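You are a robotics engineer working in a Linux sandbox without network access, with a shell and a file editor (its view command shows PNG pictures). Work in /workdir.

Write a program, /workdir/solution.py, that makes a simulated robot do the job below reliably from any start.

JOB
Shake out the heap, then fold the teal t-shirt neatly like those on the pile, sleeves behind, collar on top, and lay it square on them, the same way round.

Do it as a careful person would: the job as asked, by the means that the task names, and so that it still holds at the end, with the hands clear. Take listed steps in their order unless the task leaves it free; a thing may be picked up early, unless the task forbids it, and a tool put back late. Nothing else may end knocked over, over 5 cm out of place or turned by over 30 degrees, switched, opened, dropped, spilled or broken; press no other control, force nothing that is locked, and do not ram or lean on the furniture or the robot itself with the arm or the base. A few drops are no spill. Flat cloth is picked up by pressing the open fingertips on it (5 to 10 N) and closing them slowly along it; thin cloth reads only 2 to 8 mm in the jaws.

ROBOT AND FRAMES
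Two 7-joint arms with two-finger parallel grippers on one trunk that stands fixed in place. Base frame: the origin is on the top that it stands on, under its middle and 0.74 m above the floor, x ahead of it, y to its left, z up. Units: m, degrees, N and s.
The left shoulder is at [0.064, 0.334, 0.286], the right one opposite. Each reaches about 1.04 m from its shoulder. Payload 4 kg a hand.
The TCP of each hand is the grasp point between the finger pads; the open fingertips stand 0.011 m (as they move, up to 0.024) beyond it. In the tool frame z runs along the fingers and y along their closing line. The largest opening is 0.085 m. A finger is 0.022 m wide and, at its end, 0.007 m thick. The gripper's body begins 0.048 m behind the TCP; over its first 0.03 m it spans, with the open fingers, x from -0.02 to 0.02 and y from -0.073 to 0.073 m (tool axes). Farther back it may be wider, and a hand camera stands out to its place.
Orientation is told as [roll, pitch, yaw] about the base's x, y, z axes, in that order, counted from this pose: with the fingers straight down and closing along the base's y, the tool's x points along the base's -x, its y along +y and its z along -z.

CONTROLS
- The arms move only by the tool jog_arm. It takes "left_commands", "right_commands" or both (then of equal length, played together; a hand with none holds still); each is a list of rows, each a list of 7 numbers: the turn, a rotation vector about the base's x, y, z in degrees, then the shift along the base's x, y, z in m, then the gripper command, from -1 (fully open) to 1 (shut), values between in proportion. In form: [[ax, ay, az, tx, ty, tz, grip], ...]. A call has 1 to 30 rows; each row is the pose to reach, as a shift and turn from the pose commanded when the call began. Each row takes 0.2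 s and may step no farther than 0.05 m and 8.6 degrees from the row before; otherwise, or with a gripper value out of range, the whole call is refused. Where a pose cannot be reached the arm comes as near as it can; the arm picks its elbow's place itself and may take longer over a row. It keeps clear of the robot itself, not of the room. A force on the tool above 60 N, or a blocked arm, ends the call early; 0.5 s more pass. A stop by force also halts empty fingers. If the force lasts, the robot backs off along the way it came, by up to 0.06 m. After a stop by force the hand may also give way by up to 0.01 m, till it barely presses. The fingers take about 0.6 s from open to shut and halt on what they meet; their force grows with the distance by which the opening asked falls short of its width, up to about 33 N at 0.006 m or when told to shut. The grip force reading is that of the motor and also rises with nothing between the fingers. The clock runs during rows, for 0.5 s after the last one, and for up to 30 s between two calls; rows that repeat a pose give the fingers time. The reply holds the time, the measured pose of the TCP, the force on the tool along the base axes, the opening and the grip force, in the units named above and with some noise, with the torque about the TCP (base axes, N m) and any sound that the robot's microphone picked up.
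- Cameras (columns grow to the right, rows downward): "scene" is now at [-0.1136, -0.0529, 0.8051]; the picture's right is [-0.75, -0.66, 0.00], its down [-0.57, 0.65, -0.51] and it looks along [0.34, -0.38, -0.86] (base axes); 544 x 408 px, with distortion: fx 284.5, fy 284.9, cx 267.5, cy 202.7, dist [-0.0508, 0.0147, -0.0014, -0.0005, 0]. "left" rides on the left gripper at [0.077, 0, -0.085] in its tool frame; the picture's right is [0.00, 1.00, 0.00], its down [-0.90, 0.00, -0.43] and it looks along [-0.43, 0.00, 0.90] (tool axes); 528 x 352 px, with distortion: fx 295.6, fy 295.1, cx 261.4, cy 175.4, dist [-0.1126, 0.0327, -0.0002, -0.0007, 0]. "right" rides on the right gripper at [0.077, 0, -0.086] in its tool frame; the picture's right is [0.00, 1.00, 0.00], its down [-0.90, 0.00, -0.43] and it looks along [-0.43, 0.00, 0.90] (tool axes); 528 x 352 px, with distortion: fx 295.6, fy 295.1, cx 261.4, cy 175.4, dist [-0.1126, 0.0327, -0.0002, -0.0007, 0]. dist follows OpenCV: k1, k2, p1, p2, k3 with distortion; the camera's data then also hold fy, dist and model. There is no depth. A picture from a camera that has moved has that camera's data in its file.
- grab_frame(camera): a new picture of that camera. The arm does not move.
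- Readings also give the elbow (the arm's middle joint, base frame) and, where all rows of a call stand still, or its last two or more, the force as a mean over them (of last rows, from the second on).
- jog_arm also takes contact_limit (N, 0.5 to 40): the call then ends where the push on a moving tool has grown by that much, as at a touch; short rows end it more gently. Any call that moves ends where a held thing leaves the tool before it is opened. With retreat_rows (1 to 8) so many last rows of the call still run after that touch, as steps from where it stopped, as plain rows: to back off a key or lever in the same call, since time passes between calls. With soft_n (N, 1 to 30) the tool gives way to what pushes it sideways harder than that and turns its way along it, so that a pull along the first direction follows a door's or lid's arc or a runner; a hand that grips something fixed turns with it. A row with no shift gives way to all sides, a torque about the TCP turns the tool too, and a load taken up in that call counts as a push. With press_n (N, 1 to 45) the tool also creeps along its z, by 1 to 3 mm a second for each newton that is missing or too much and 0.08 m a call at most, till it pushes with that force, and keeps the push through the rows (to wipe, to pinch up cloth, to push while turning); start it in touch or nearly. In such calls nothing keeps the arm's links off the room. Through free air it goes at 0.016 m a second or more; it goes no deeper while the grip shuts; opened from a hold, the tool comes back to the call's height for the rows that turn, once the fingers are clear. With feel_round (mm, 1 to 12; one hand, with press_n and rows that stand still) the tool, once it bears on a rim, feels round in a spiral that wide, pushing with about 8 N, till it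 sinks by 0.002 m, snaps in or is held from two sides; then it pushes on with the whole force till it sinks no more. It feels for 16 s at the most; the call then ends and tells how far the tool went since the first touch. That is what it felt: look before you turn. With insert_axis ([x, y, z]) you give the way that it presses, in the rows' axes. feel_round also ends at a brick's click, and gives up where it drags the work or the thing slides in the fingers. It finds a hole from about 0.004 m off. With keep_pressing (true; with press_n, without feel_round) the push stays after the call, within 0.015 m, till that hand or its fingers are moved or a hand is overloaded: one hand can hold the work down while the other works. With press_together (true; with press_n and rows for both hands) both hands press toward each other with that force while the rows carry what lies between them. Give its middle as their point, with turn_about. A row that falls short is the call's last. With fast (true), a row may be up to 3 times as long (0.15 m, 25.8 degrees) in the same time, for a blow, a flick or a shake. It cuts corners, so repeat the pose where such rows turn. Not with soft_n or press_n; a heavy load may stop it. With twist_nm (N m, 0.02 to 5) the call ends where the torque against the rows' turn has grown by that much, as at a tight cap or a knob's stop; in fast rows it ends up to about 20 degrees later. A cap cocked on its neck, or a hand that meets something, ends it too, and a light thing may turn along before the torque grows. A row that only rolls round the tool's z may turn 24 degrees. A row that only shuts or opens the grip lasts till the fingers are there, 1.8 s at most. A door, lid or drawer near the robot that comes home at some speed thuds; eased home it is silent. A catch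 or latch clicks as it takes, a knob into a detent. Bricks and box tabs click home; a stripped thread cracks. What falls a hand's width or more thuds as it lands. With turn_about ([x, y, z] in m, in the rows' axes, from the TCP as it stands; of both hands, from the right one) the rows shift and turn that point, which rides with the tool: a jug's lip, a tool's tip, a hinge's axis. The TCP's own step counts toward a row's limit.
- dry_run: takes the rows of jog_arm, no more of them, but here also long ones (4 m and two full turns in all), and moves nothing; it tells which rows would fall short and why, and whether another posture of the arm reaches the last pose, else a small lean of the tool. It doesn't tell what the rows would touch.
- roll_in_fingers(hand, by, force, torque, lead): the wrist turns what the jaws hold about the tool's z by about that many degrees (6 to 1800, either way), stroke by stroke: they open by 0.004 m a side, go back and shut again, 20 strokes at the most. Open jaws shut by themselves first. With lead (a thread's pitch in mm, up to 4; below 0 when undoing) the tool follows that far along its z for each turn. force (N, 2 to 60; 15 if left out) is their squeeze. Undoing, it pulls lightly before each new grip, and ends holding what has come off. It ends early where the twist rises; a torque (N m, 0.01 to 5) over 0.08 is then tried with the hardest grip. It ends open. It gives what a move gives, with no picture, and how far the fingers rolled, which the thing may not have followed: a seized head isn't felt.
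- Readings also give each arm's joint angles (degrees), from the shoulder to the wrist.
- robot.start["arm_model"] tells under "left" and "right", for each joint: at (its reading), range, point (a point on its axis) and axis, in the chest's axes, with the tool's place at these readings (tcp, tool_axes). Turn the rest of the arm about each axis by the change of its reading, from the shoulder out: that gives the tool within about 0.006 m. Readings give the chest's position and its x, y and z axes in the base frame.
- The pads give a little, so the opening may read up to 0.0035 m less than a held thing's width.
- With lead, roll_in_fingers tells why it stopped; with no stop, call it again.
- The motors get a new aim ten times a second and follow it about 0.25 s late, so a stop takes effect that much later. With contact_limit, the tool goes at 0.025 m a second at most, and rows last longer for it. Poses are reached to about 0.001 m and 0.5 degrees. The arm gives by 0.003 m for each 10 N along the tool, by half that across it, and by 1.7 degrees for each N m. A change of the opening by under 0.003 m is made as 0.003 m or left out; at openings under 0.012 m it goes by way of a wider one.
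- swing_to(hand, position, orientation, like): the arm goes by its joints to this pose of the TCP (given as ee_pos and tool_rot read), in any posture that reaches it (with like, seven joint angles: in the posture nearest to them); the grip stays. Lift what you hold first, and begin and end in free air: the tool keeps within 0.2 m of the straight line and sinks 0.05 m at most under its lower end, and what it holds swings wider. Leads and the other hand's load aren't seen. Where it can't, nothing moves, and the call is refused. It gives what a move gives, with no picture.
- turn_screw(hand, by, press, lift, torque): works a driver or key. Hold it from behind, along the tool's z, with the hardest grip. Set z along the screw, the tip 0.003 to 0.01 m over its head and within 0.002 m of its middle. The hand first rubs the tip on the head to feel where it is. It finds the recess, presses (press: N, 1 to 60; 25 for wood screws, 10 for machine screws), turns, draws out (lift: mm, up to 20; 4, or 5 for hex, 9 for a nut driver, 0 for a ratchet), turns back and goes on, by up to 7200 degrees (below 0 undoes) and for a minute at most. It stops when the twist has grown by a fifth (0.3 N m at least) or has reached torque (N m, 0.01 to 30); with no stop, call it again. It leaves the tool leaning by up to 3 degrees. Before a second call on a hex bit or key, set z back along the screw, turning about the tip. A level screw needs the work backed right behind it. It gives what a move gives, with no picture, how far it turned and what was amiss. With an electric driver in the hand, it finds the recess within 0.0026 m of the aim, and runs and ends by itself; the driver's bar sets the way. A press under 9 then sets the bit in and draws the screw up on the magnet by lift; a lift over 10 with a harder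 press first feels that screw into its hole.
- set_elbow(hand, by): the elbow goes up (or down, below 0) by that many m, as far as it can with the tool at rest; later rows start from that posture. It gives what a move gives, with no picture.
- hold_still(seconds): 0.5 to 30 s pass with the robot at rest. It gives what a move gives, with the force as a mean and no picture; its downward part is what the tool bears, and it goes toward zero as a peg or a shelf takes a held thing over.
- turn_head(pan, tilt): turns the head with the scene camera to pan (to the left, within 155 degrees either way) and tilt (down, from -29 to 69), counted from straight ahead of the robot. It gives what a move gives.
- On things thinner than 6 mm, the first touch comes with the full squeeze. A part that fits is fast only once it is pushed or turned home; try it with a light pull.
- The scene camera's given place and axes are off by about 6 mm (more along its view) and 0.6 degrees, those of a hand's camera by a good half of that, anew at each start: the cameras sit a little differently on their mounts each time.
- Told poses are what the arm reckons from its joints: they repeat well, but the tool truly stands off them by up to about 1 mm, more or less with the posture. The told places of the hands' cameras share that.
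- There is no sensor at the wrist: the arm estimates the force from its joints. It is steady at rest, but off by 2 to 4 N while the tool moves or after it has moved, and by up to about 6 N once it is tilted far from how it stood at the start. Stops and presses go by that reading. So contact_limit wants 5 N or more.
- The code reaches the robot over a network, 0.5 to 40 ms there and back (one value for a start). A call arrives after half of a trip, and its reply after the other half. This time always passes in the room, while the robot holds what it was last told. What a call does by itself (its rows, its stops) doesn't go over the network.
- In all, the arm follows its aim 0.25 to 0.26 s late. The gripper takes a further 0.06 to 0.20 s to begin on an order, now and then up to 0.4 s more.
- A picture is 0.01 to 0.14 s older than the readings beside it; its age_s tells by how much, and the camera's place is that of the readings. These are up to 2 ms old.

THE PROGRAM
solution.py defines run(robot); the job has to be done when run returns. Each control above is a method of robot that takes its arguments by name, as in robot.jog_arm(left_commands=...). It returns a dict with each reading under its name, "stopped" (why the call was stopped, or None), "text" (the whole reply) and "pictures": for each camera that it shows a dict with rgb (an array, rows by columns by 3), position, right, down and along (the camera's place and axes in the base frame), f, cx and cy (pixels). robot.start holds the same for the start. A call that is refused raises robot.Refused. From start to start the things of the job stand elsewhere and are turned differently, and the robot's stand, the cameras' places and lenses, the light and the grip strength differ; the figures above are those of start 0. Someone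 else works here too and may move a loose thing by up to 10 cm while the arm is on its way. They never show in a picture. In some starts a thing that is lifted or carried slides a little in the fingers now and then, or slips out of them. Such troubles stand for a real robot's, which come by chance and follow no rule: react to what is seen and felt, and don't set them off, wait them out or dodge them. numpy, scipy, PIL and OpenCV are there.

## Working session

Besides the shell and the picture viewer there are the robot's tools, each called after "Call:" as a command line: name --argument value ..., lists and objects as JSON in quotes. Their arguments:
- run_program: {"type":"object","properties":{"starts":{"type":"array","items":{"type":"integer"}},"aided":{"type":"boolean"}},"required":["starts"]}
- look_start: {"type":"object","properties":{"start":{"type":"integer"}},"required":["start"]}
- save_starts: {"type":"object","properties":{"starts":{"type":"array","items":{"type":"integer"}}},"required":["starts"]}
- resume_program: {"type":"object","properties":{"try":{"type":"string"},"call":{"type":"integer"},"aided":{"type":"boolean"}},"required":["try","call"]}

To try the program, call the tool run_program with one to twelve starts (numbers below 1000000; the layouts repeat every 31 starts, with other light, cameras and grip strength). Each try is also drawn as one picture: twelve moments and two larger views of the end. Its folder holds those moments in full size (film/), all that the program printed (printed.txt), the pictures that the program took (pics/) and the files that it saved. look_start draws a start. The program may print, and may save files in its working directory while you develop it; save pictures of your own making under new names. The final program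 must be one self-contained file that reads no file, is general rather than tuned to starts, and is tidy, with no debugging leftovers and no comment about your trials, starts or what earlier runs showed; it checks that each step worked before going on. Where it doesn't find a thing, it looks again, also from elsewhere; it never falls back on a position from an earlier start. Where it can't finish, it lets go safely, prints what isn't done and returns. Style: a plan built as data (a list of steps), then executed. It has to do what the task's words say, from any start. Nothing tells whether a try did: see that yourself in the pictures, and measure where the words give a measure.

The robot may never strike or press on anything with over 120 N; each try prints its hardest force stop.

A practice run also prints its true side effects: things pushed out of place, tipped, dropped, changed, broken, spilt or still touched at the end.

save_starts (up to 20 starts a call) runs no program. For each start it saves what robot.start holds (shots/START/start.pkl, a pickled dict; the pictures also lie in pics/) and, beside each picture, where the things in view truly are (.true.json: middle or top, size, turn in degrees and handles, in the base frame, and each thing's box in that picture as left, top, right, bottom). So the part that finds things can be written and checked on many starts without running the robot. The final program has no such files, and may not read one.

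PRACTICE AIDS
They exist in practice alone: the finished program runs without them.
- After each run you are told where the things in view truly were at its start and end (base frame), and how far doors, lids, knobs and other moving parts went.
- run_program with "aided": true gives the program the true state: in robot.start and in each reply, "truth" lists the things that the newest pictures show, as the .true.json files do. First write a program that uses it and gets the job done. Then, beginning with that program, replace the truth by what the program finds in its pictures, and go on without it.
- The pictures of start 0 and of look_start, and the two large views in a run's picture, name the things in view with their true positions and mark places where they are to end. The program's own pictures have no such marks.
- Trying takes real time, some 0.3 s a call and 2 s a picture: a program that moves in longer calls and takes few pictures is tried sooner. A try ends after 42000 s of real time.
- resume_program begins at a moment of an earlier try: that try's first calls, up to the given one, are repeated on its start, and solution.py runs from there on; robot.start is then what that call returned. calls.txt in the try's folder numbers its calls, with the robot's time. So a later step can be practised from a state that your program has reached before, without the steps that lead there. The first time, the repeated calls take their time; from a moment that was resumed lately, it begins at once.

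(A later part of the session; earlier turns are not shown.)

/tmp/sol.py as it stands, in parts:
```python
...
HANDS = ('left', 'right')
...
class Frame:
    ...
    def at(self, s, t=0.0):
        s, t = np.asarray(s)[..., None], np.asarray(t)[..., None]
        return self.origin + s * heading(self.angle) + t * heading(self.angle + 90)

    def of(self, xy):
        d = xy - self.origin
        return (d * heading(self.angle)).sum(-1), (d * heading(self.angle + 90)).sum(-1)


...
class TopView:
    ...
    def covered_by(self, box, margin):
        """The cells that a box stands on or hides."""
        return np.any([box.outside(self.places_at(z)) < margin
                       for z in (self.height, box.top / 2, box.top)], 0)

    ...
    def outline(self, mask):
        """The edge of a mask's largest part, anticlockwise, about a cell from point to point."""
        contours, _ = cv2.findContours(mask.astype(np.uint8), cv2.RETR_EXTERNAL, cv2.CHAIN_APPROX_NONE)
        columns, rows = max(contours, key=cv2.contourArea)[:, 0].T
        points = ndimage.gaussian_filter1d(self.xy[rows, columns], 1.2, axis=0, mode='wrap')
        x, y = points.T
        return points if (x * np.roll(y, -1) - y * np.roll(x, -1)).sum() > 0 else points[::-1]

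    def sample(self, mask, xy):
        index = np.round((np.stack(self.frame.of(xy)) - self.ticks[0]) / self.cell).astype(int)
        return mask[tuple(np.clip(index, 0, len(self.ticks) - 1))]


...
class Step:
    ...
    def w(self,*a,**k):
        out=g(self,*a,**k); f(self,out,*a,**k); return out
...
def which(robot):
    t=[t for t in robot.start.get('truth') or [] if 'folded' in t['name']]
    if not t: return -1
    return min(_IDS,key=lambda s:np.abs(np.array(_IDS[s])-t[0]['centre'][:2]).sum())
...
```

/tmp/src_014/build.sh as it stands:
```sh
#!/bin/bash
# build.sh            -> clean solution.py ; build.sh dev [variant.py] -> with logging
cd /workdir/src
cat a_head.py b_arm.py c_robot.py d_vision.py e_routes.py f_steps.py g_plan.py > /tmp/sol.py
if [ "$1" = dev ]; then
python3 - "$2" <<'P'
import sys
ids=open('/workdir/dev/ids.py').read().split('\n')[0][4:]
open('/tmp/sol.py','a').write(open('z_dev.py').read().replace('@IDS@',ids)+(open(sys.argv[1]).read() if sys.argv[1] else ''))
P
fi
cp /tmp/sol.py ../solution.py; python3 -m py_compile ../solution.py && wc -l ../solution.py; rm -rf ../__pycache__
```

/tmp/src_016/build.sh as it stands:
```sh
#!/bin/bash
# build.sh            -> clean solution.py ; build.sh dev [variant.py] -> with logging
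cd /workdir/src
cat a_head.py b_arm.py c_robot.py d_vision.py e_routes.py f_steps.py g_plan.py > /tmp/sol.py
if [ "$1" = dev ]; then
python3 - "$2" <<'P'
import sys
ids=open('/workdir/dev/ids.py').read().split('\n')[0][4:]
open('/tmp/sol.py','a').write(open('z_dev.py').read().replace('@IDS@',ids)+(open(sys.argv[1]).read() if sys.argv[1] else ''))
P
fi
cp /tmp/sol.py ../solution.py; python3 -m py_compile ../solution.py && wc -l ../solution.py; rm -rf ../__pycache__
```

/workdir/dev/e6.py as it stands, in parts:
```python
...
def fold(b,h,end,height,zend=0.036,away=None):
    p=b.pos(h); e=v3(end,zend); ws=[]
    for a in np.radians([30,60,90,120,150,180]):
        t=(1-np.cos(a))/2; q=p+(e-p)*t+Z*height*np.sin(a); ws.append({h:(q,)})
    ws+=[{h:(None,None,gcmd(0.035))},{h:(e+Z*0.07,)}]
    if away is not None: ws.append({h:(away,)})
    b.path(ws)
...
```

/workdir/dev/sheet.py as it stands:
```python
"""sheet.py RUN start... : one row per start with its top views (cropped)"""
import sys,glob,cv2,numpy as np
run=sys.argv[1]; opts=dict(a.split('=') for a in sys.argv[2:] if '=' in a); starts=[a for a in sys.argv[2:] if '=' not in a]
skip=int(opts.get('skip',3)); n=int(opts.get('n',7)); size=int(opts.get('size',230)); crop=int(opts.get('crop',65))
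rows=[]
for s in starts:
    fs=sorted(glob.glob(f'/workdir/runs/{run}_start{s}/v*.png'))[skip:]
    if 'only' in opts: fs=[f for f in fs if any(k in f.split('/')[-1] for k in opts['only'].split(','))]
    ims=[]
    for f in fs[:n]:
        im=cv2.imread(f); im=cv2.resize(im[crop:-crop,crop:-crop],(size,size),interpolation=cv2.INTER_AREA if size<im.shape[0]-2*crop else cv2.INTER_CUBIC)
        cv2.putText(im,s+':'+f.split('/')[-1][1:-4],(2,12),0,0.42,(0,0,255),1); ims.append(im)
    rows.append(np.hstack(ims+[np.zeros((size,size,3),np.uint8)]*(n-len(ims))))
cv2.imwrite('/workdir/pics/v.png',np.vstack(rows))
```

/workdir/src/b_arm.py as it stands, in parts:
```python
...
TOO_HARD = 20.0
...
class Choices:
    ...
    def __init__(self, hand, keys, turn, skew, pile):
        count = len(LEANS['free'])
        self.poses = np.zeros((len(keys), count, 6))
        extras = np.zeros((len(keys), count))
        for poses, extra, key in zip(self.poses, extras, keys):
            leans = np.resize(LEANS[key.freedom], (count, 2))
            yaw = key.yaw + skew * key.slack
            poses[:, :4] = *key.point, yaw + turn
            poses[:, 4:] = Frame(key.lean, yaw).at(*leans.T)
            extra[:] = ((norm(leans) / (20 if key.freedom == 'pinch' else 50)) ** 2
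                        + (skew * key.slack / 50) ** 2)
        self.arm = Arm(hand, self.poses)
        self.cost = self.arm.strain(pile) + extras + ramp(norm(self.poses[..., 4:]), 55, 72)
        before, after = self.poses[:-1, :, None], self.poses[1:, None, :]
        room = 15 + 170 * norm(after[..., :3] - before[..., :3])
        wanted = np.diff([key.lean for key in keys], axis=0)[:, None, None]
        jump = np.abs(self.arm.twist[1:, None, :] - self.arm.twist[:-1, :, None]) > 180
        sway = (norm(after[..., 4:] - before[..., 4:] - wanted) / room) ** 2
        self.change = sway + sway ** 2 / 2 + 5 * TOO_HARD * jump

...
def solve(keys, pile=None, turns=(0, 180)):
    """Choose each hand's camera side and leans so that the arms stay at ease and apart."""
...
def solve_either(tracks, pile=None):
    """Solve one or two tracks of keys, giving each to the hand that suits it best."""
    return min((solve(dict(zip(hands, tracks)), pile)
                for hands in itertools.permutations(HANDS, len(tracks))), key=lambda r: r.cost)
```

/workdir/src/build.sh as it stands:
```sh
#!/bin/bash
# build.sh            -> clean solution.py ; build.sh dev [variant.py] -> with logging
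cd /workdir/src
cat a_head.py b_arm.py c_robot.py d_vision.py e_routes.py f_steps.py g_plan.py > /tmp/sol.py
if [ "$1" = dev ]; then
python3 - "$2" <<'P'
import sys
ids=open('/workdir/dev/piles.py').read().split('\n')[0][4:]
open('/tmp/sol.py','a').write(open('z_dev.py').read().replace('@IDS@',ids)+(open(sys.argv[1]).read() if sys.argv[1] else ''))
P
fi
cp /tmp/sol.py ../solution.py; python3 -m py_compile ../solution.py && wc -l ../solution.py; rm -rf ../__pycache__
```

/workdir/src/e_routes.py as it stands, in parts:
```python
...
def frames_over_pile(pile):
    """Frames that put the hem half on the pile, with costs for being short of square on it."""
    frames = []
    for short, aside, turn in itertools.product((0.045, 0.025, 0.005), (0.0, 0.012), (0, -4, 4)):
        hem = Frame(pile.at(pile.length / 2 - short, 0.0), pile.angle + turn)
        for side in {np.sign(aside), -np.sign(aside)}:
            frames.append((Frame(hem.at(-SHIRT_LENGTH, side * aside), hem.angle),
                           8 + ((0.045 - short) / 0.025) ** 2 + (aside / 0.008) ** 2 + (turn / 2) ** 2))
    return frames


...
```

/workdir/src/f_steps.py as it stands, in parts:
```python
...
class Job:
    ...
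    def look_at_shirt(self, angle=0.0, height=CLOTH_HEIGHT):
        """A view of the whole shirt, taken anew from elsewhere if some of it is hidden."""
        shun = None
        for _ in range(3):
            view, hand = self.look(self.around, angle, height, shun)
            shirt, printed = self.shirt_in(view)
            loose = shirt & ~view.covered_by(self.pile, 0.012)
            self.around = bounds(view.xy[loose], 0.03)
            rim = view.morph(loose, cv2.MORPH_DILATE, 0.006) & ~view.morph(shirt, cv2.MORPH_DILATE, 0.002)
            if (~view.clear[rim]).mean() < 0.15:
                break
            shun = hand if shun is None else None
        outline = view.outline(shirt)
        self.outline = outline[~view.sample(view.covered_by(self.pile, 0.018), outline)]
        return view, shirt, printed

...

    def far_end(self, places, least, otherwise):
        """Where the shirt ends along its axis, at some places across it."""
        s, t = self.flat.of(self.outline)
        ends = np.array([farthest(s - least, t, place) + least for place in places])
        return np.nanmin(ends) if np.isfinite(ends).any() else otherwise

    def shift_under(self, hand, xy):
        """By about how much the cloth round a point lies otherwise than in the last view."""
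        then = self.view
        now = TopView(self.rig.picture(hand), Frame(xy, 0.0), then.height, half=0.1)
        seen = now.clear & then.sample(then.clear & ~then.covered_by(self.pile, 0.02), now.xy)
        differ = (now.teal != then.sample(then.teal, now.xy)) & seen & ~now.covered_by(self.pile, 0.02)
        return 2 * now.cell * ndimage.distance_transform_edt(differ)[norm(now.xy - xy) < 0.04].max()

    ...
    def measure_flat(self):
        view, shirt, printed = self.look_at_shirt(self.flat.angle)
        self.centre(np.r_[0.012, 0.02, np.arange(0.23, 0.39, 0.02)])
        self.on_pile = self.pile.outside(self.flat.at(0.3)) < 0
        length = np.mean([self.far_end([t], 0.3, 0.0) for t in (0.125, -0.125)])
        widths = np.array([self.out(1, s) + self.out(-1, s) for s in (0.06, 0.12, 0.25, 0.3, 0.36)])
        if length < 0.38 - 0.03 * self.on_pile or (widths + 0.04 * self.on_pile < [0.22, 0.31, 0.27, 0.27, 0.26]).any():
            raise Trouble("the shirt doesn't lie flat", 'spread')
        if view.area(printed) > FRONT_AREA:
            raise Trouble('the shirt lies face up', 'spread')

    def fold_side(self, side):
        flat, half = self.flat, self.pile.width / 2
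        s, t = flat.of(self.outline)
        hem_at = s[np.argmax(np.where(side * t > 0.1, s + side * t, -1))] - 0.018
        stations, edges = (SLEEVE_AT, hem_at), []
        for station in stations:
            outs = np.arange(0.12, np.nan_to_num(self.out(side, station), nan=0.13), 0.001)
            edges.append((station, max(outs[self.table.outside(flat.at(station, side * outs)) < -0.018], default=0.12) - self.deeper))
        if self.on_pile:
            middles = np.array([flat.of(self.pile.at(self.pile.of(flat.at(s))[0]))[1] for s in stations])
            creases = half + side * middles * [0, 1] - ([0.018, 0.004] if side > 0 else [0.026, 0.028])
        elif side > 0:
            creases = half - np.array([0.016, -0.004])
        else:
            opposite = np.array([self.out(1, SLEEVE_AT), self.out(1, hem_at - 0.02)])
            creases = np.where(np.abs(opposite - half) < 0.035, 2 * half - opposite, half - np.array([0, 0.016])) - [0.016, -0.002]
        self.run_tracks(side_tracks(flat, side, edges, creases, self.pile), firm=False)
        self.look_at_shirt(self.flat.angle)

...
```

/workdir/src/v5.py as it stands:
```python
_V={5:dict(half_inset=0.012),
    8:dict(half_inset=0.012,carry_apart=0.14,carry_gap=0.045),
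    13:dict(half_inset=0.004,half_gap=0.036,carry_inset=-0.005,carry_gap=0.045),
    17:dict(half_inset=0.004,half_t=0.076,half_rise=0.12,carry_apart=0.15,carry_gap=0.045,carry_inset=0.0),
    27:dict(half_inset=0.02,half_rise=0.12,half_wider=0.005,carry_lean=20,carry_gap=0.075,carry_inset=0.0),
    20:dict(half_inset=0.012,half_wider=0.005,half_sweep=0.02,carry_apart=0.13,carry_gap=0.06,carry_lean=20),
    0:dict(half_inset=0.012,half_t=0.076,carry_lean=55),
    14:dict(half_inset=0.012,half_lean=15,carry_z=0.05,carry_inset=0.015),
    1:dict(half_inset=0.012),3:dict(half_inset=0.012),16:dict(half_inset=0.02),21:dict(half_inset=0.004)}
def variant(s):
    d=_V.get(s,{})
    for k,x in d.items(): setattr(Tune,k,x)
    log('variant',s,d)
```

```bash
cd /workdir/src; python3 - <<'E'
def sub(f,a,b,n=1):
    s=open(f).read(); assert s.count(a)>=1,(f,a); open(f,'w').write(s.replace(a,b) if n==0 else s.replace(a,b,n))
sub('b_arm.py','''    return min((solve(dict(zip(hands, tracks)), pile)
                for hands in itertools.permutations(HANDS, len(tracks))), key=lambda r: r.cost)''','''    route = min((solve(dict(zip(hands, tracks)), pile)
                 for hands in itertools.permutations(HANDS, len(tracks))), key=lambda r: r.cost)
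    if route.cost > 0.8 * TOO_HARD:         # then the fingers may close somewhat askew
        route = solve({hand: [replace(key, slack=30) for key in track]
                       for hand, track in route.keys.items()}, pile)
    return route''')
sub('b_arm.py',"+ (skew * key.slack / 50) ** 2)","+ (skew * key.slack / 50) ** 2)")
sub('e_routes.py',"itertools.product((0.045, 0.025, 0.005), (0.0, 0.012), (0, -4, 4))","itertools.product((0.045, 0.025, 0.005, -0.015), (0.0, 0.012), (0, -4, 4, -8, 8))")
sub('f_steps.py',"self.outline = outline[~view.sample(view.covered_by(self.pile, 0.018), outline)]","self.outline = outline[~view.sample(view.covered_by(self.pile, 0.01), outline)]")
sub('f_steps.py',"length = np.mean([self.far_end([t], 0.3, 0.0) for t in (0.125, -0.125)])","length = np.mean([self.hem_corner(side)[0] for side in (1, -1)])")
sub('f_steps.py','''        s, t = flat.of(self.outline)
        hem_at = s[np.argmax(np.where(side * t > 0.1, s + side * t, -1))] - 0.018
''','''        hem_at = self.hem_corner(side)[0] - 0.018
        if self.on_pile:
            hem_at = min(hem_at, flat.of(self.pile.at(self.pile.length / 2))[0] - 0.015)
''')
s=open('f_steps.py').read(); a=s.index('    def far_end('); b=s.index('    def shift_under(')
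s=s[:a]+'''    def hem_corner(self, side):
        s, t = self.flat.of(self.outline)
        corner = np.argmax(np.where(side * t > 0.1, s + side * t, -1))
        return s[corner], side * t[corner]

'''+s[b:]
open('f_steps.py','w').write(s)
E
./build.sh dev v5.py; export OMP_NUM_THREADS=1 OPENBLAS_NUM_THREADS=1; time python3 t_mock.py 3 11 21 26 23 16; grep -h 'lays' /tmp/mock/{3,11,21,26,16}/log.txt | cut -c1-220
```

```text
1534 ../solution.py
Giving up, as the cloth lies where the hands cannot get at it. Not done: fold it in half, collar on top; lay it square on the pile; see that it lies square on the pile
3 t 209.7 routes 12.3 56.1 0.3 1.1 87.2 87.4 87.5 
      MOCK strain l,r,crowd ([32.2, 0.0, 0.0], 8, 26, 'shake', 'span 0.51 bend 81 twist 40 rad 0.43 body -0.003 own 0.251 low 0.296') 
      MOCK strain l,r,crowd ([0.1, 25.2, 0.7], 4, 5, 'spread', 'span 0.26 bend 13 twist -141 rad 0.26 body 0.001 own 0.140 low 0.062') 
      MOCK strain l,r,crowd ([0.1, 25.2, 0.7], 0, 4, 'spread', 'span 0.26 bend 13 twist -141 rad 0.26 body 0.001 own 0.140 low 0.062') 
      MOCK strain l,r,crowd ([0.1, 9.5, 0.6], 0, 20, 'spread', 'span 0.26 bend 17 twist -140 rad 0.25 body 0.009 own 0.129 low 0.082') 
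      MOCK strain l,r,crowd ([1.0, 12.0, 0.0], 8, 17, 'spread', 'span 0.42 bend 80 twist -6 rad 0.22 body 0.007 own 0.236 low 0.424') 
     OUBLE the cloth lies where the hands cannot get at it -> None l w0.0220 g0 z0.270 F[0.0, 0.0, 0.0] r w0.0850 g0 z0.403 F[0.0, 0.0, 0.0] 
     OUBLE the cloth lies where the hands cannot get at it -> None l w0.0350 g0 z0.270 F[0.0, 0.0, 0.0] r w0.0850 g0 z0.403 F[0.0, 0.0, 0.0] 
     OUBLE the cloth lies where the hands cannot get at it -> None l w0.0350 g0 z0.270 F[0.0, 0.0, 0.0] r w0.0850 g0 z0.403 F[0.0, 0.0, 0.0]
11 t 224.1 routes 11.2 8.2 1.0 10.1 13.5
21 t 227.8 routes 11.8 9.4 0.5 1.0 15.1 
      MOCK strain l,r,crowd ([0.4, 8.6, 0.6], 3, 5, 'half', 'span 0.35 bend 28 twist -38 rad 0.34 body 0.008 own 0.218 low 0.097')
26 t 234.7 routes 11.9 15.4 0.3 0.9 17.4 
      MOCK strain l,r,crowd ([0.6, 7.1, 0.7], 3, 5, 'half', 'span 0.36 bend 32 twist -55 rad 0.35 body 0.009 own 0.229 low 0.097')
23 t 262.3 routes 1.2 7.1 0.3 0.6 22.6 0.4 
      MOCK strain l,r,crowd ([16.5, 0.1, 0.0], 25, 29, 'half', 'span 0.31 bend 50 twist 121 rad 0.30 body 0.005 own 0.147 low 0.102')
16 t 247.2 routes 13.2 8.9 0.5 1.9 10.2
  28.8    14    lays {True: ([0.074, 0.118], -35.881, True, 60.412), False: ([0.318, 0.213], -105.881, False, 153.562), 'shaken': ([0.129, -0.218], 44.119, True, 47.396)}
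  28.8    12    lays {True: ([0.107, 0.069], -44.907, True, 26.678), False: ([0.405, 0.111], -124.907, False, 149.895), 'shaken': ([0.363, 0.069], -114.907, False, 14.019)}
  28.7    13    lays {True: ([0.113, 0.074], -34.195, True, 18.76), False: ([0.545, -0.219], 145.805, False, 120.397), 'shaken': ([0.22, 0.05], -54.195, True, 14.436)}
  28.6    10    lays {True: ([0.09, 0.09], -36.821, True, 23.901), False: ([0.416, -0.279], 113.179, False, 141.709), 'shaken': ([0.156, -0.259], 43.179, True, 13.519)}
  28.7    11    lays {True: ([0.162, 0.175], -52.32, True, 17.595), False: ([0.437, -0.247], 117.68, False, 124.349), 'shaken': ([0.224, 0.094], -52.32, True, 11.936)}
real	1m0.662s
user	1m39.888s
sys	0m2.341s
```

```bash
cd /workdir/src; sed -i 's/,3:dict(half_inset=0.012)/,26:dict(half_inset=0.012)/' v5.py; ./build.sh dev v5.py
```

```text
1534 ../solution.py
```

Call:
run_program --starts '[67,70,75,79,89,82,62,76,63,88,78,83]' --aided true

```text
start 67: the program ran to its end; ended at 281 s after 103 calls; force stops 0; side effects: none; picture: runs/017_start67/film.png
truly, at the start (base frame, m): teal t-shirt middle [0.587, 0.054, 0.031], its own corners (two of the hem, then the upper outer ends) [[0.573, 0.131, 0.001], [0.589, 0.06, 0.002], [0.491, -0.006, 0.001], [0.657, 0.115, 0.001]], the middle of its top edge [0.571, -0.033, 0.005], 21% lying open; folded teal t-shirt middle [0.596, -0.239, 0.031], turned 180.0 degrees; folded teal t-shirt middle [0.587, -0.238, 0.01], turned 177.0 degrees
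truly, at the end (base frame, m): teal t-shirt middle [0.597, -0.288, 0.068], its own corners (two of the hem, then the upper outer ends) [[0.615, -0.243, 0.043], [0.572, -0.248, 0.046], [0.54, -0.319, 0.043], [0.673, -0.352, 0.023]], the middle of its top edge [0.604, -0.376, 0.053], 23% lying open; folded teal t-shirt middle [0.596, -0.239, 0.031], turned 180.0 degrees; folded teal t-shirt middle [0.587, -0.238, 0.01], turned 177.0 degrees

start 70: the program ran to its end; ended at 292 s after 110 calls; force stops 0; side effects: none; picture: runs/017_start70/film.png
truly, at the start (base frame, m): teal t-shirt middle [0.497, 0.089, 0.031], its own corners (two of the hem, then the upper outer ends) [[0.483, 0.165, 0.001], [0.499, 0.094, 0.002], [0.401, 0.028, 0.001], [0.567, 0.15, 0.001]], the middle of its top edge [0.481, 0.002, 0.005], 20% lying open; folded teal t-shirt middle [0.472, -0.235, 0.031], turned 179.0 degrees; folded teal t-shirt middle [0.462, -0.233, 0.01], turned 176.0 degrees
truly, at the end (base frame, m): teal t-shirt middle [0.491, -0.244, 0.043], its own corners (two of the hem, then the upper outer ends) [[0.607, -0.285, 0.01], [0.437, -0.289, 0.051], [0.446, -0.316, 0.043], [0.571, -0.29, 0.04]], the middle of its top edge [0.488, -0.372, 0.006], 39% lying open; folded teal t-shirt middle [0.472, -0.235, 0.031], turned 179.0 degrees; folded teal t-shirt middle [0.462, -0.233, 0.01], turned 176.0 degrees

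start 75: the program ran to its end; ended at 306 s after 116 calls; force stops 0; side effects: none; picture: runs/017_start75/film.png
truly, at the start (base frame, m): teal t-shirt middle [0.509, 0.074, 0.031], its own corners (two of the hem, then the upper outer ends) [[0.5, 0.152, 0.001], [0.511, 0.08, 0.002], [0.409, 0.02, 0.001], [0.583, 0.13, 0.001]], the middle of its top edge [0.488, -0.011, 0.005], 20% lying open; folded teal t-shirt middle [0.578, -0.238, 0.031], turned -179.0 degrees; folded teal t-shirt middle [0.57, -0.237, 0.01], turned 178.0 degrees
truly, at the end (base frame, m): teal t-shirt middle [0.579, -0.276, 0.066], its own corners (two of the hem, then the upper outer ends) [[0.566, -0.243, 0.046], [0.534, -0.267, 0.045], [0.486, -0.349, 0.034], [0.661, -0.333, 0.016]], the middle of its top edge [0.58, -0.364, 0.055], 24% lying open; folded teal t-shirt middle [0.578, -0.238, 0.031], turned -179.0 degrees; folded teal t-shirt middle [0.57, -0.237, 0.01], turned 178.0 degrees

start 79: the program ran to its end; ended at 308 s after 118 calls; force stops 0; side effects: none; picture: runs/017_start79/film.png
truly, at the start (base frame, m): teal t-shirt middle [0.523, 0.077, 0.031], its own corners (two of the hem, then the upper outer ends) [[0.525, 0.155, 0.001], [0.526, 0.082, 0.002], [0.416, 0.038, 0.001], [0.604, 0.122, 0.001]], the middle of its top edge [0.489, -0.004, 0.005], 20% lying open; folded teal t-shirt middle [0.503, -0.241, 0.031], turned 176.0 degrees; folded teal t-shirt middle [0.491, -0.239, 0.01], turned 173.0 degrees
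truly, at the end (base frame, m): teal t-shirt middle [0.471, 0.111, 0.012], its own corners (two of the hem, then the upper outer ends) [[0.511, 0.182, 0.004], [0.541, 0.092, 0.007], [0.482, 0.123, 0.009], [0.528, 0.091, 0.016]], the middle of its top edge [0.579, 0.147, 0.006], 30% lying open; folded teal t-shirt middle [0.503, -0.241, 0.031], turned 176.0 degrees; folded teal t-shirt middle [0.491, -0.239, 0.01], turned 173.0 degrees
Giving up, as the right hand caught no cloth. Not done: lay it square on the pile; see that it lies square on the pile

start 89: the program ran to its end; ended at 279 s after 103 calls; force stops 0; side effects: none; picture: runs/017_start89/film.png
truly, at the start (base frame, m): teal t-shirt middle [0.618, 0.065, 0.031], its own corners (two of the hem, then the upper outer ends) [[0.608, 0.142, 0.001], [0.62, 0.07, 0.002], [0.519, 0.01, 0.001], [0.692, 0.122, 0.001]], the middle of its top edge [0.597, -0.021, 0.005], 20% lying open; folded teal t-shirt middle [0.538, -0.21, 0.031], turned -172.0 degrees; folded teal t-shirt middle [0.535, -0.212, 0.01], turned -175.0 degrees
truly, at the end (base frame, m): teal t-shirt middle [0.545, -0.233, 0.058], its own corners (two of the hem, then the upper outer ends) [[0.574, -0.288, 0.043], [0.492, -0.273, 0.057], [0.505, -0.336, 0.018], [0.661, -0.288, 0.022]], the middle of its top edge [0.529, -0.335, 0.038], 28% lying open; folded teal t-shirt middle [0.538, -0.21, 0.031], turned -172.0 degrees; folded teal t-shirt middle [0.535, -0.212, 0.01], turned -175.0 degrees

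start 82: the program ran to its end; ended at 310 s after 112 calls; force stops 0; side effects: none; picture: runs/017_start82/film.png
truly, at the start (base frame, m): teal t-shirt middle [0.489, 0.089, 0.031], its own corners (two of the hem, then the upper outer ends) [[0.467, 0.164, 0.001], [0.491, 0.095, 0.002], [0.4, 0.019, 0.001], [0.553, 0.157, 0.001]], the middle of its top edge [0.482, 0.002, 0.005], 20% lying open; folded teal t-shirt middle [0.424, -0.227, 0.031], turned -171.0 degrees; folded teal t-shirt middle [0.422, -0.229, 0.01], turned -173.0 degrees
truly, at the end (base frame, m): teal t-shirt middle [0.417, -0.214, 0.053], its own corners (two of the hem, then the upper outer ends) [[0.485, -0.315, 0.045], [0.364, -0.298, 0.058], [0.396, -0.237, 0.053], [0.476, -0.283, 0.06]], the middle of its top edge [0.419, -0.319, 0.044], 31% lying open; folded teal t-shirt middle [0.424, -0.227, 0.031], turned -171.0 degrees; folded teal t-shirt middle [0.422, -0.229, 0.01], turned -173.0 degrees

start 62: the program ran to its end; ended at 266 s after 98 calls; force stops 0; side effects: none; picture: runs/017_start62/film.png
truly, at the start (base frame, m): teal t-shirt middle [0.439, -0.367, 0.031], its own corners (two of the hem, then the upper outer ends) [[0.467, -0.294, 0.001], [0.444, -0.363, 0.002], [0.326, -0.368, 0.001], [0.531, -0.352, 0.001]], the middle of its top edge [0.38, -0.432, 0.005], 21% lying open; folded teal t-shirt middle [0.241, -0.564, 0.031], turned 128.0 degrees; folded teal t-shirt middle [0.233, -0.552, 0.01], turned 125.0 degrees
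truly, at the end (base frame, m): teal t-shirt middle [0.209, -0.594, 0.06], its own corners (two of the hem, then the upper outer ends) [[0.194, -0.658, 0.043], [0.17, -0.619, 0.043], [0.153, -0.602, 0.056], [0.171, -0.694, 0.014]], the middle of its top edge [0.145, -0.64, 0.027], 26% lying open; folded teal t-shirt middle [0.241, -0.564, 0.031], turned 128.0 degrees; folded teal t-shirt middle [0.233, -0.552, 0.01], turned 125.0 degrees

start 76: the program ran to its end; ended at 100 s after 40 calls; force stops 0; side effects: none; picture: runs/017_start76/film.png
truly, at the start (base frame, m): teal t-shirt middle [0.206, 0.43, 0.031], its own corners (two of the hem, then the upper outer ends) [[0.128, 0.426, 0.001], [0.201, 0.433, 0.002], [0.253, 0.327, 0.001], [0.154, 0.507, 0.001]], the middle of its top edge [0.29, 0.403, 0.005], 20% lying open; folded teal t-shirt middle [0.476, 0.386, 0.031], turned -91.0 degrees; folded teal t-shirt middle [0.474, 0.376, 0.01], turned -93.0 degrees
truly, at the end (base frame, m): teal t-shirt middle [0.206, 0.43, 0.031], its own corners (two of the hem, then the upper outer ends) [[0.128, 0.426, 0.001], [0.201, 0.433, 0.002], [0.253, 0.327, 0.001], [0.154, 0.507, 0.001]], the middle of its top edge [0.29, 0.403, 0.005], 20% lying open; class tray middle [0.445, -0.462, 0.01], turned -90.0 degrees; red class paint pot middle [0.38, -0.292, 0.022], turned -90.0 degrees; white class paint pot middle [0.32, -0.292, 0.022], turned -90.0 degrees; green rinsing cup middle [0.45, -0.285, 0.03], turned -90.0 degrees; black class paint pot middle [0.26, -0.292, 0.022], turned -90.0 degrees; blue class paint pot middle [0.2, -0.292, 0.022], turned -90.0 degrees; yellow class paint pot middle [0.14, -0.292, 0.022], turned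 -90.0 degrees
Giving up, as the arms are in each other's way. Not done: shake out the heap; lay the shirt out face down; see that it lies flat; fold one side and its sleeve onto the back; fold the other side onto the back; fold it in half, collar on top; lay it square on the pile; see that it lies square on the pile

start 63: the program ran to its end; ended at 251 s after 104 calls; force stops 0; side effects: none; picture: runs/017_start63/film.png
truly, at the start (base frame, m): teal t-shirt middle [0.184, 0.133, 0.031], its own corners (two of the hem, then the upper outer ends) [[0.118, 0.176, 0.001], [0.181, 0.139, 0.002], [0.162, 0.022, 0.001], [0.188, 0.226, 0.001]], the middle of its top edge [0.236, 0.062, 0.005], 20% lying open; folded teal t-shirt middle [0.359, -0.109, 0.031], turned -137.0 degrees; folded teal t-shirt middle [0.35, -0.116, 0.01], turned -140.0 degrees
truly, at the end (base frame, m): teal t-shirt middle [0.277, -0.009, 0.023], its own corners (two of the hem, then the upper outer ends) [[0.502, -0.106, 0.03], [0.294, -0.242, 0.002], [0.17, 0.063, 0.024], [0.247, 0.043, 0.021]], the middle of its top edge [0.148, 0.129, 0.002], 60% lying open
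Giving up, as the right hand caught no cloth. Not done: fold it in half, collar on top; lay it square on the pile; see that it lies square on the pile

start 88: the program ran to its end; ended at 218 s after 89 calls; force stops 0; side effects: none; picture: runs/017_start88/film.png
truly, at the start (base frame, m): teal t-shirt middle [0.157, 0.122, 0.031], its own corners (two of the hem, then the upper outer ends) [[0.12, 0.19, 0.001], [0.157, 0.128, 0.002], [0.084, 0.035, 0.001], [0.205, 0.201, 0.001]], the middle of its top edge [0.168, 0.034, 0.005], 20% lying open; folded teal t-shirt middle [0.349, -0.104, 0.031], turned -127.0 degrees; folded teal t-shirt middle [0.348, -0.108, 0.01], turned -130.0 degrees
truly, at the end (base frame, m): teal t-shirt middle [0.364, -0.099, 0.05], its own corners (two of the hem, then the upper outer ends) [[0.521, -0.052, 0.012], [0.343, -0.236, 0.024], [0.377, -0.093, 0.053], [0.368, -0.068, 0.047]], the middle of its top edge [0.454, -0.177, 0.033], 34% lying open; folded teal t-shirt middle [0.35, -0.102, 0.031], turned -125.0 degrees; folded teal t-shirt middle [0.35, -0.105, 0.01], turned -128.0 degrees

start 78: the program ran to its end; ended at 256 s after 108 calls; force stops 0; side effects: none; picture: runs/017_start78/film.png
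truly, at the start (base frame, m): teal t-shirt middle [0.142, 0.108, 0.031], its own corners (two of the hem, then the upper outer ends) [[0.086, 0.162, 0.001], [0.141, 0.114, 0.002], [0.099, 0.003, 0.001], [0.164, 0.198, 0.001]], the middle of its top edge [0.179, 0.028, 0.005], 20% lying open; folded teal t-shirt middle [0.372, -0.097, 0.031], turned -142.0 degrees; folded teal t-shirt middle [0.36, -0.106, 0.01], turned -145.0 degrees
truly, at the end (base frame, m): teal t-shirt middle [0.386, -0.094, 0.048], its own corners (two of the hem, then the upper outer ends) [[0.532, -0.093, 0.006], [0.306, -0.214, 0.007], [0.354, -0.109, 0.047], [0.434, -0.029, 0.076]], the middle of its top edge [0.415, -0.223, 0.037], 34% lying open; folded teal t-shirt middle [0.376, -0.09, 0.031], turned -136.0 degrees; folded teal t-shirt middle [0.364, -0.101, 0.01], turned -142.0 degrees

start 83: the program ran to its end; ended at 249 s after 99 calls; force stops 0; side effects: none; picture: runs/017_start83/film.png
truly, at the start (base frame, m): teal t-shirt middle [0.167, 0.1, 0.031], its own corners (two of the hem, then the upper outer ends) [[0.094, 0.129, 0.001], [0.163, 0.105, 0.002], [0.168, -0.013, 0.001], [0.152, 0.192, 0.001]], the middle of its top edge [0.232, 0.041, 0.005], 21% lying open; folded teal t-shirt middle [0.397, -0.119, 0.031], turned -124.0 degrees; folded teal t-shirt middle [0.397, -0.122, 0.01], turned -127.0 degrees
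truly, at the end (base frame, m): teal t-shirt middle [0.415, -0.101, 0.048], its own corners (two of the hem, then the upper outer ends) [[0.537, 0.028, -0.027], [0.467, -0.224, 0.044], [0.34, -0.106, 0.053], [0.444, -0.044, 0.055]], the middle of its top edge [0.47, -0.214, 0.053], 36% lying open; folded teal t-shirt middle [0.411, -0.106, 0.031], turned -122.0 degrees; folded teal t-shirt middle [0.397, -0.122, 0.01], turned -127.0 degrees
```

```bash
cd /workdir; python3 dev/sheet.py 017 67 70 75 79 89 82 62 only=measure,side,half,stack,check n=7 size=225
```

```text
(no output)
```

View /workdir/pics/v.png

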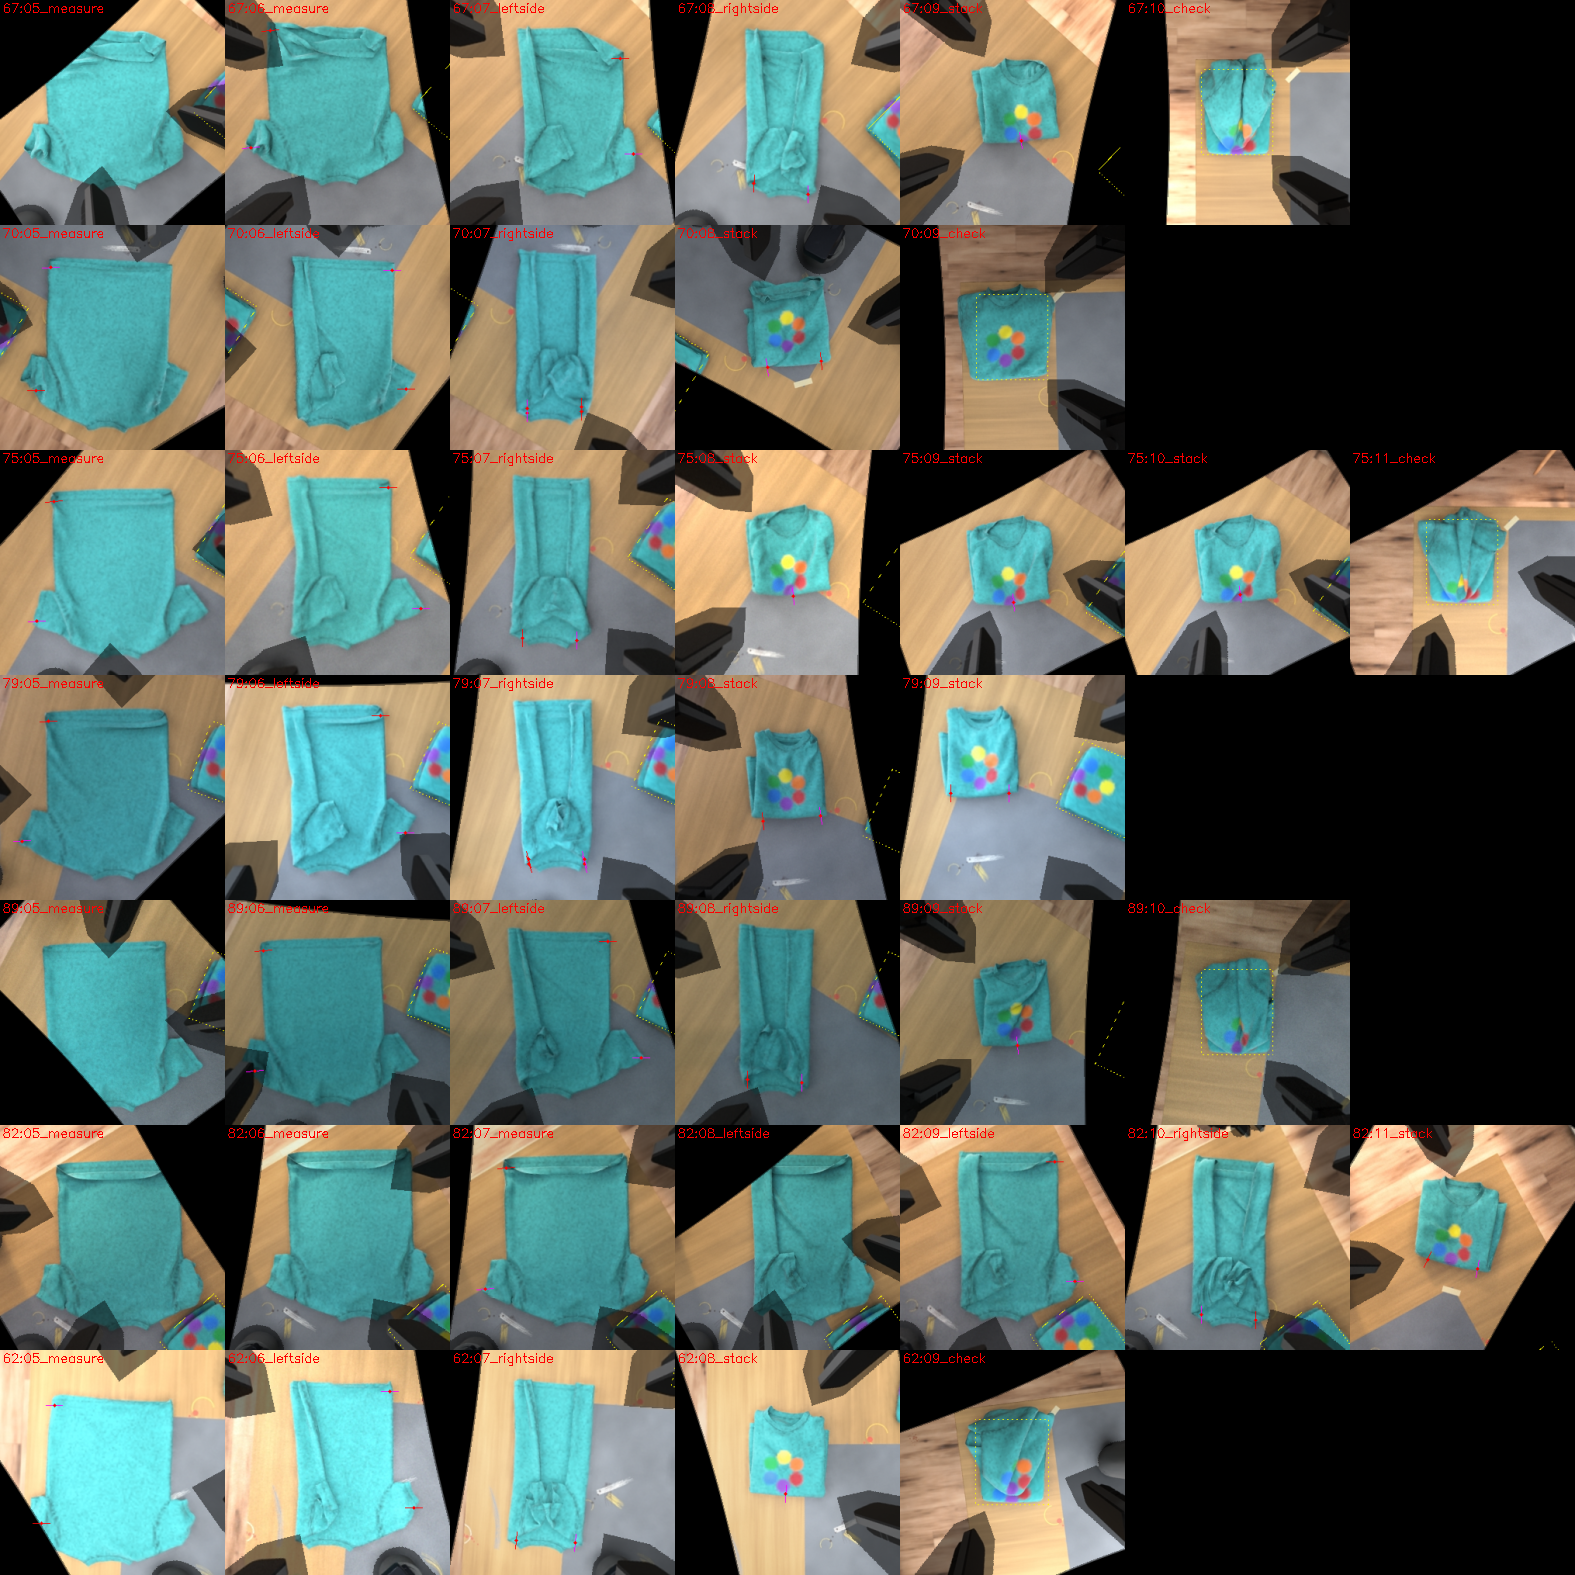

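```bash
cd /workdir; python3 - <<'E'
import cv2,glob,numpy as np
ims=[]
for s,k in ((70,'stack'),(70,'check'),(82,'stack'),(82,'check'),(62,'stack'),(62,'check'),(79,'stack'),(75,'stack')):
    f=sorted(glob.glob(f'runs/017_start{s}/v*{k}.png'))[0]; im=cv2.imread(f)[120:300,120:300]; im=cv2.resize(im,(390,390),interpolation=cv2.INTER_CUBIC); cv2.putText(im,f'{s} {k}',(3,15),0,0.5,(0,0,255),1); ims.append(im)
cv2.imwrite('pics/w.png',np.vstack([np.hstack(ims[:4]),np.hstack(ims[4:])]))
E
python3 dev/sheet.py 017 63 88 78 83 skip=3 n=7 size=225 crop=70; for s in 70 82 79; do grep -A14 'STEP stack' runs/017_start$s/log.txt | grep -v shift | cut -c1-330 | head -16; done
```

```text
 247.6  2342 STEP stack
 258.2  2360    fingers l w0.0221 g0 z0.270 F[0.2, -0.2, 0.0] r w0.0853 g0 z0.336 F[0.0, -1.0, 0.1]
 258.2  2360    truth own [[0.208, -0.054, 0.004], [0.163, 0.036, 0.009], [0.17, -0.005, 0.001], [0.181, -0.003, 0.02]] neck [0.164, -0.014, 0.035] top 0.054 open 0.31 corners [[0.167, -0.109, 0.027], [0.353, -0.004, 0.022], [0.24, 0.162, 0.004], [0.071, 0.033, 0.021]]
 258.2  2360    look v08_stack.png right eye [0.248, 0.035, 0.441]
 258.2  2360    folded [0.213, 0.023] -144.349 0.225 0.212
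 258.2  2360    route 14.7 r at [0.341, 0.028] yaw -54 lean 24/35 l at [0.26, 0.142] yaw -54 lean 0/41
 261.7  2364    swing_to right 0.036 [30.8, 28.1, -12.4, 100.8, -15.9, 50.9, -86.3]
 265.0  2366    fingers l w0.0221 g0 z0.170 F[0.1, 1.4, -0.4] r w0.0853 g0 z0.170 F[-0.7, -1.4, -0.4]
 266.5  2368    fingers l w0.0853 g0 z0.170 F[0.6, 0.4, 0.1] r w0.0853 g0 z0.170 F[-0.8, -1.4, -0.3]
 270.8  2466    fingers l w0.0044 g40 z0.034 F[0.1, -0.8, 6.9] r w0.0020 g40 z0.034 F[1.2, -1.7, 5.0]
 283.1  2684    elbow off left 0.134 twist 44 [1.5, 31.0, -50.6, 112.7, 2.6, 11.1, -41.1]
 283.1  2684 STEP check
 291.7  2691    fingers l w0.0248 g0 z0.270 F[-0.3, -0.1, -0.4] r w0.0853 g0 z0.335 F[0.9, -0.6, 0.1]
 251.5  2144 STEP stack
 260.2  2152    fingers l w0.0851 g0 z0.336 F[-5.2, -0.1, 0.7] r w0.0220 g0 z0.269 F[3.4, 1.5, -0.2]
 260.2  2152    truth own [[0.458, 0.358, 0.004], [0.535, 0.288, 0.005], [0.458, 0.249, 0.011], [0.465, 0.3, 0.009]] neck [0.5, 0.374, 0.002] top 0.041 open 0.32 corners [[0.447, 0.133, 0.017], [0.573, 0.267, 0.012], [0.41, 0.422, 0.014], [0.302, 0.266, 0.011]]
 260.2  2153    look v11_stack.png left eye [0.422, 0.246, 0.443]
 260.2  2153    folded [0.433, 0.279] 51.454 0.221 0.218
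 260.2  2153    route 23.2 l at [0.316, 0.237] yaw 126 lean 0/36 r at [0.418, 0.156] yaw 141 lean 30/40
 277.9  2168    swing_to right 0.033 [39.6, 48.5, -10.7, 61.2, -10.7, 72.7, 97.8]
 278.7  2168    fingers l w0.0851 g0 z0.171 F[-3.4, -0.1, 1.6] r w0.0220 g0 z0.170 F[0.3, 1.2, -2.0]
 280.1  2170    fingers l w0.0851 g0 z0.171 F[-3.4, -0.1, 1.6] r w0.0851 g0 z0.170 F[1.0, 2.7, -1.3]
 284.4  2269    fingers l w0.0040 g28 z0.035 F[-2.2, 0.7, 6.5] r w0.0059 g28 z0.034 F[2.2, 1.4, 6.3]
 301.6  2676    elbow off left 0.165 twist 28 [1.8, 45.5, -56.1, 82.8, 16.8, 52.7, -45.5]
 301.6  2676 STEP check
 309.6  2684    fingers l w0.0245 g0 z0.270 F[-1.7, -1.0, -1.2] r w0.0851 g0 z0.336 F[2.6, 1.6, -1.6]
 245.7  2090 STEP stack
 253.7  2109    fingers l w0.0853 g0 z0.336 F[-0.2, -0.7, -2.9] r w0.0219 g0 z0.270 F[-0.5, 0.7, -0.6]
 253.7  2110    truth own [[0.525, 0.189, 0.004], [0.558, 0.101, 0.005], [0.499, 0.132, 0.009], [0.548, 0.102, 0.014]] neck [0.599, 0.157, 0.01] top 0.037 open 0.3 corners [[0.431, -0.01, 0.015], [0.626, 0.11, 0.024], [0.575, 0.236, 0.012], [0.364, 0.173, 0.013]]
 253.7  2110    look v08_stack.png left eye [0.468, 0.108, 0.442]
 253.7  2110    folded [0.495, 0.118] 25.494 0.221 0.194
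 253.7  2110    route 15.6 l at [0.363, 0.138] yaw 115 lean 12/50 r at [0.427, 0.003] yaw 115 lean 12/38
 269.4  2123    fingers l w0.0853 g0 z0.170 F[-0.1, -2.8, -2.6] r w0.0219 g0 z0.170 F[0.3, -0.2, 0.6]
 270.8  2125    fingers l w0.0853 g0 z0.170 F[-0.1, -2.8, -2.6] r w0.0848 g0 z0.170 F[0.1, -0.4, 0.3]
 275.0  2216    fingers l w0.0000 g23 z0.031 F[-1.1, 0.4, 6.4] r w0.0019 g32 z0.033 F[0.4, -0.8, 6.5]
 275.0  2216 TROUBLE the left hand caught no cloth -> None l w0.0000 g23 z0.031 F[-1.1, 0.4, 6.4] r w0.0019 g32 z0.033 F[0.4, -0.8, 6.5]
 278.3  2287 STEP stack
 288.5  2296    fingers l w0.0348 g0 z0.270 F[0.8, 0.7, -0.8] r w0.0853 g0 z0.453 F[0.0, 1.3, 0.0]
 288.5  2297    truth own [[0.519, 0.187, 0.004], [0.552, 0.098, 0.007], [0.492, 0.128, 0.009], [0.54, 0.097, 0.016]] neck [0.59, 0.153, 0.006] top 0.036 open 0.3 corners [[0.424, -0.008, 0.004], [0.618, 0.105, 0.016], [0.563, 0.232, 0.009], [0.356, 0.168, 0.011]]
 288.5  2297    look v09_stack.png right eye [0.374, -0.043, 0.561]
 288.5  2297    folded [0.492, 0.117] 19.994 0.232 0.202
 288.5  2297    route 14.7 l at [0.357, 0.148] yaw 110 lean 12/50 r at [0.408, 0.007] yaw 110 lean 12/38
```

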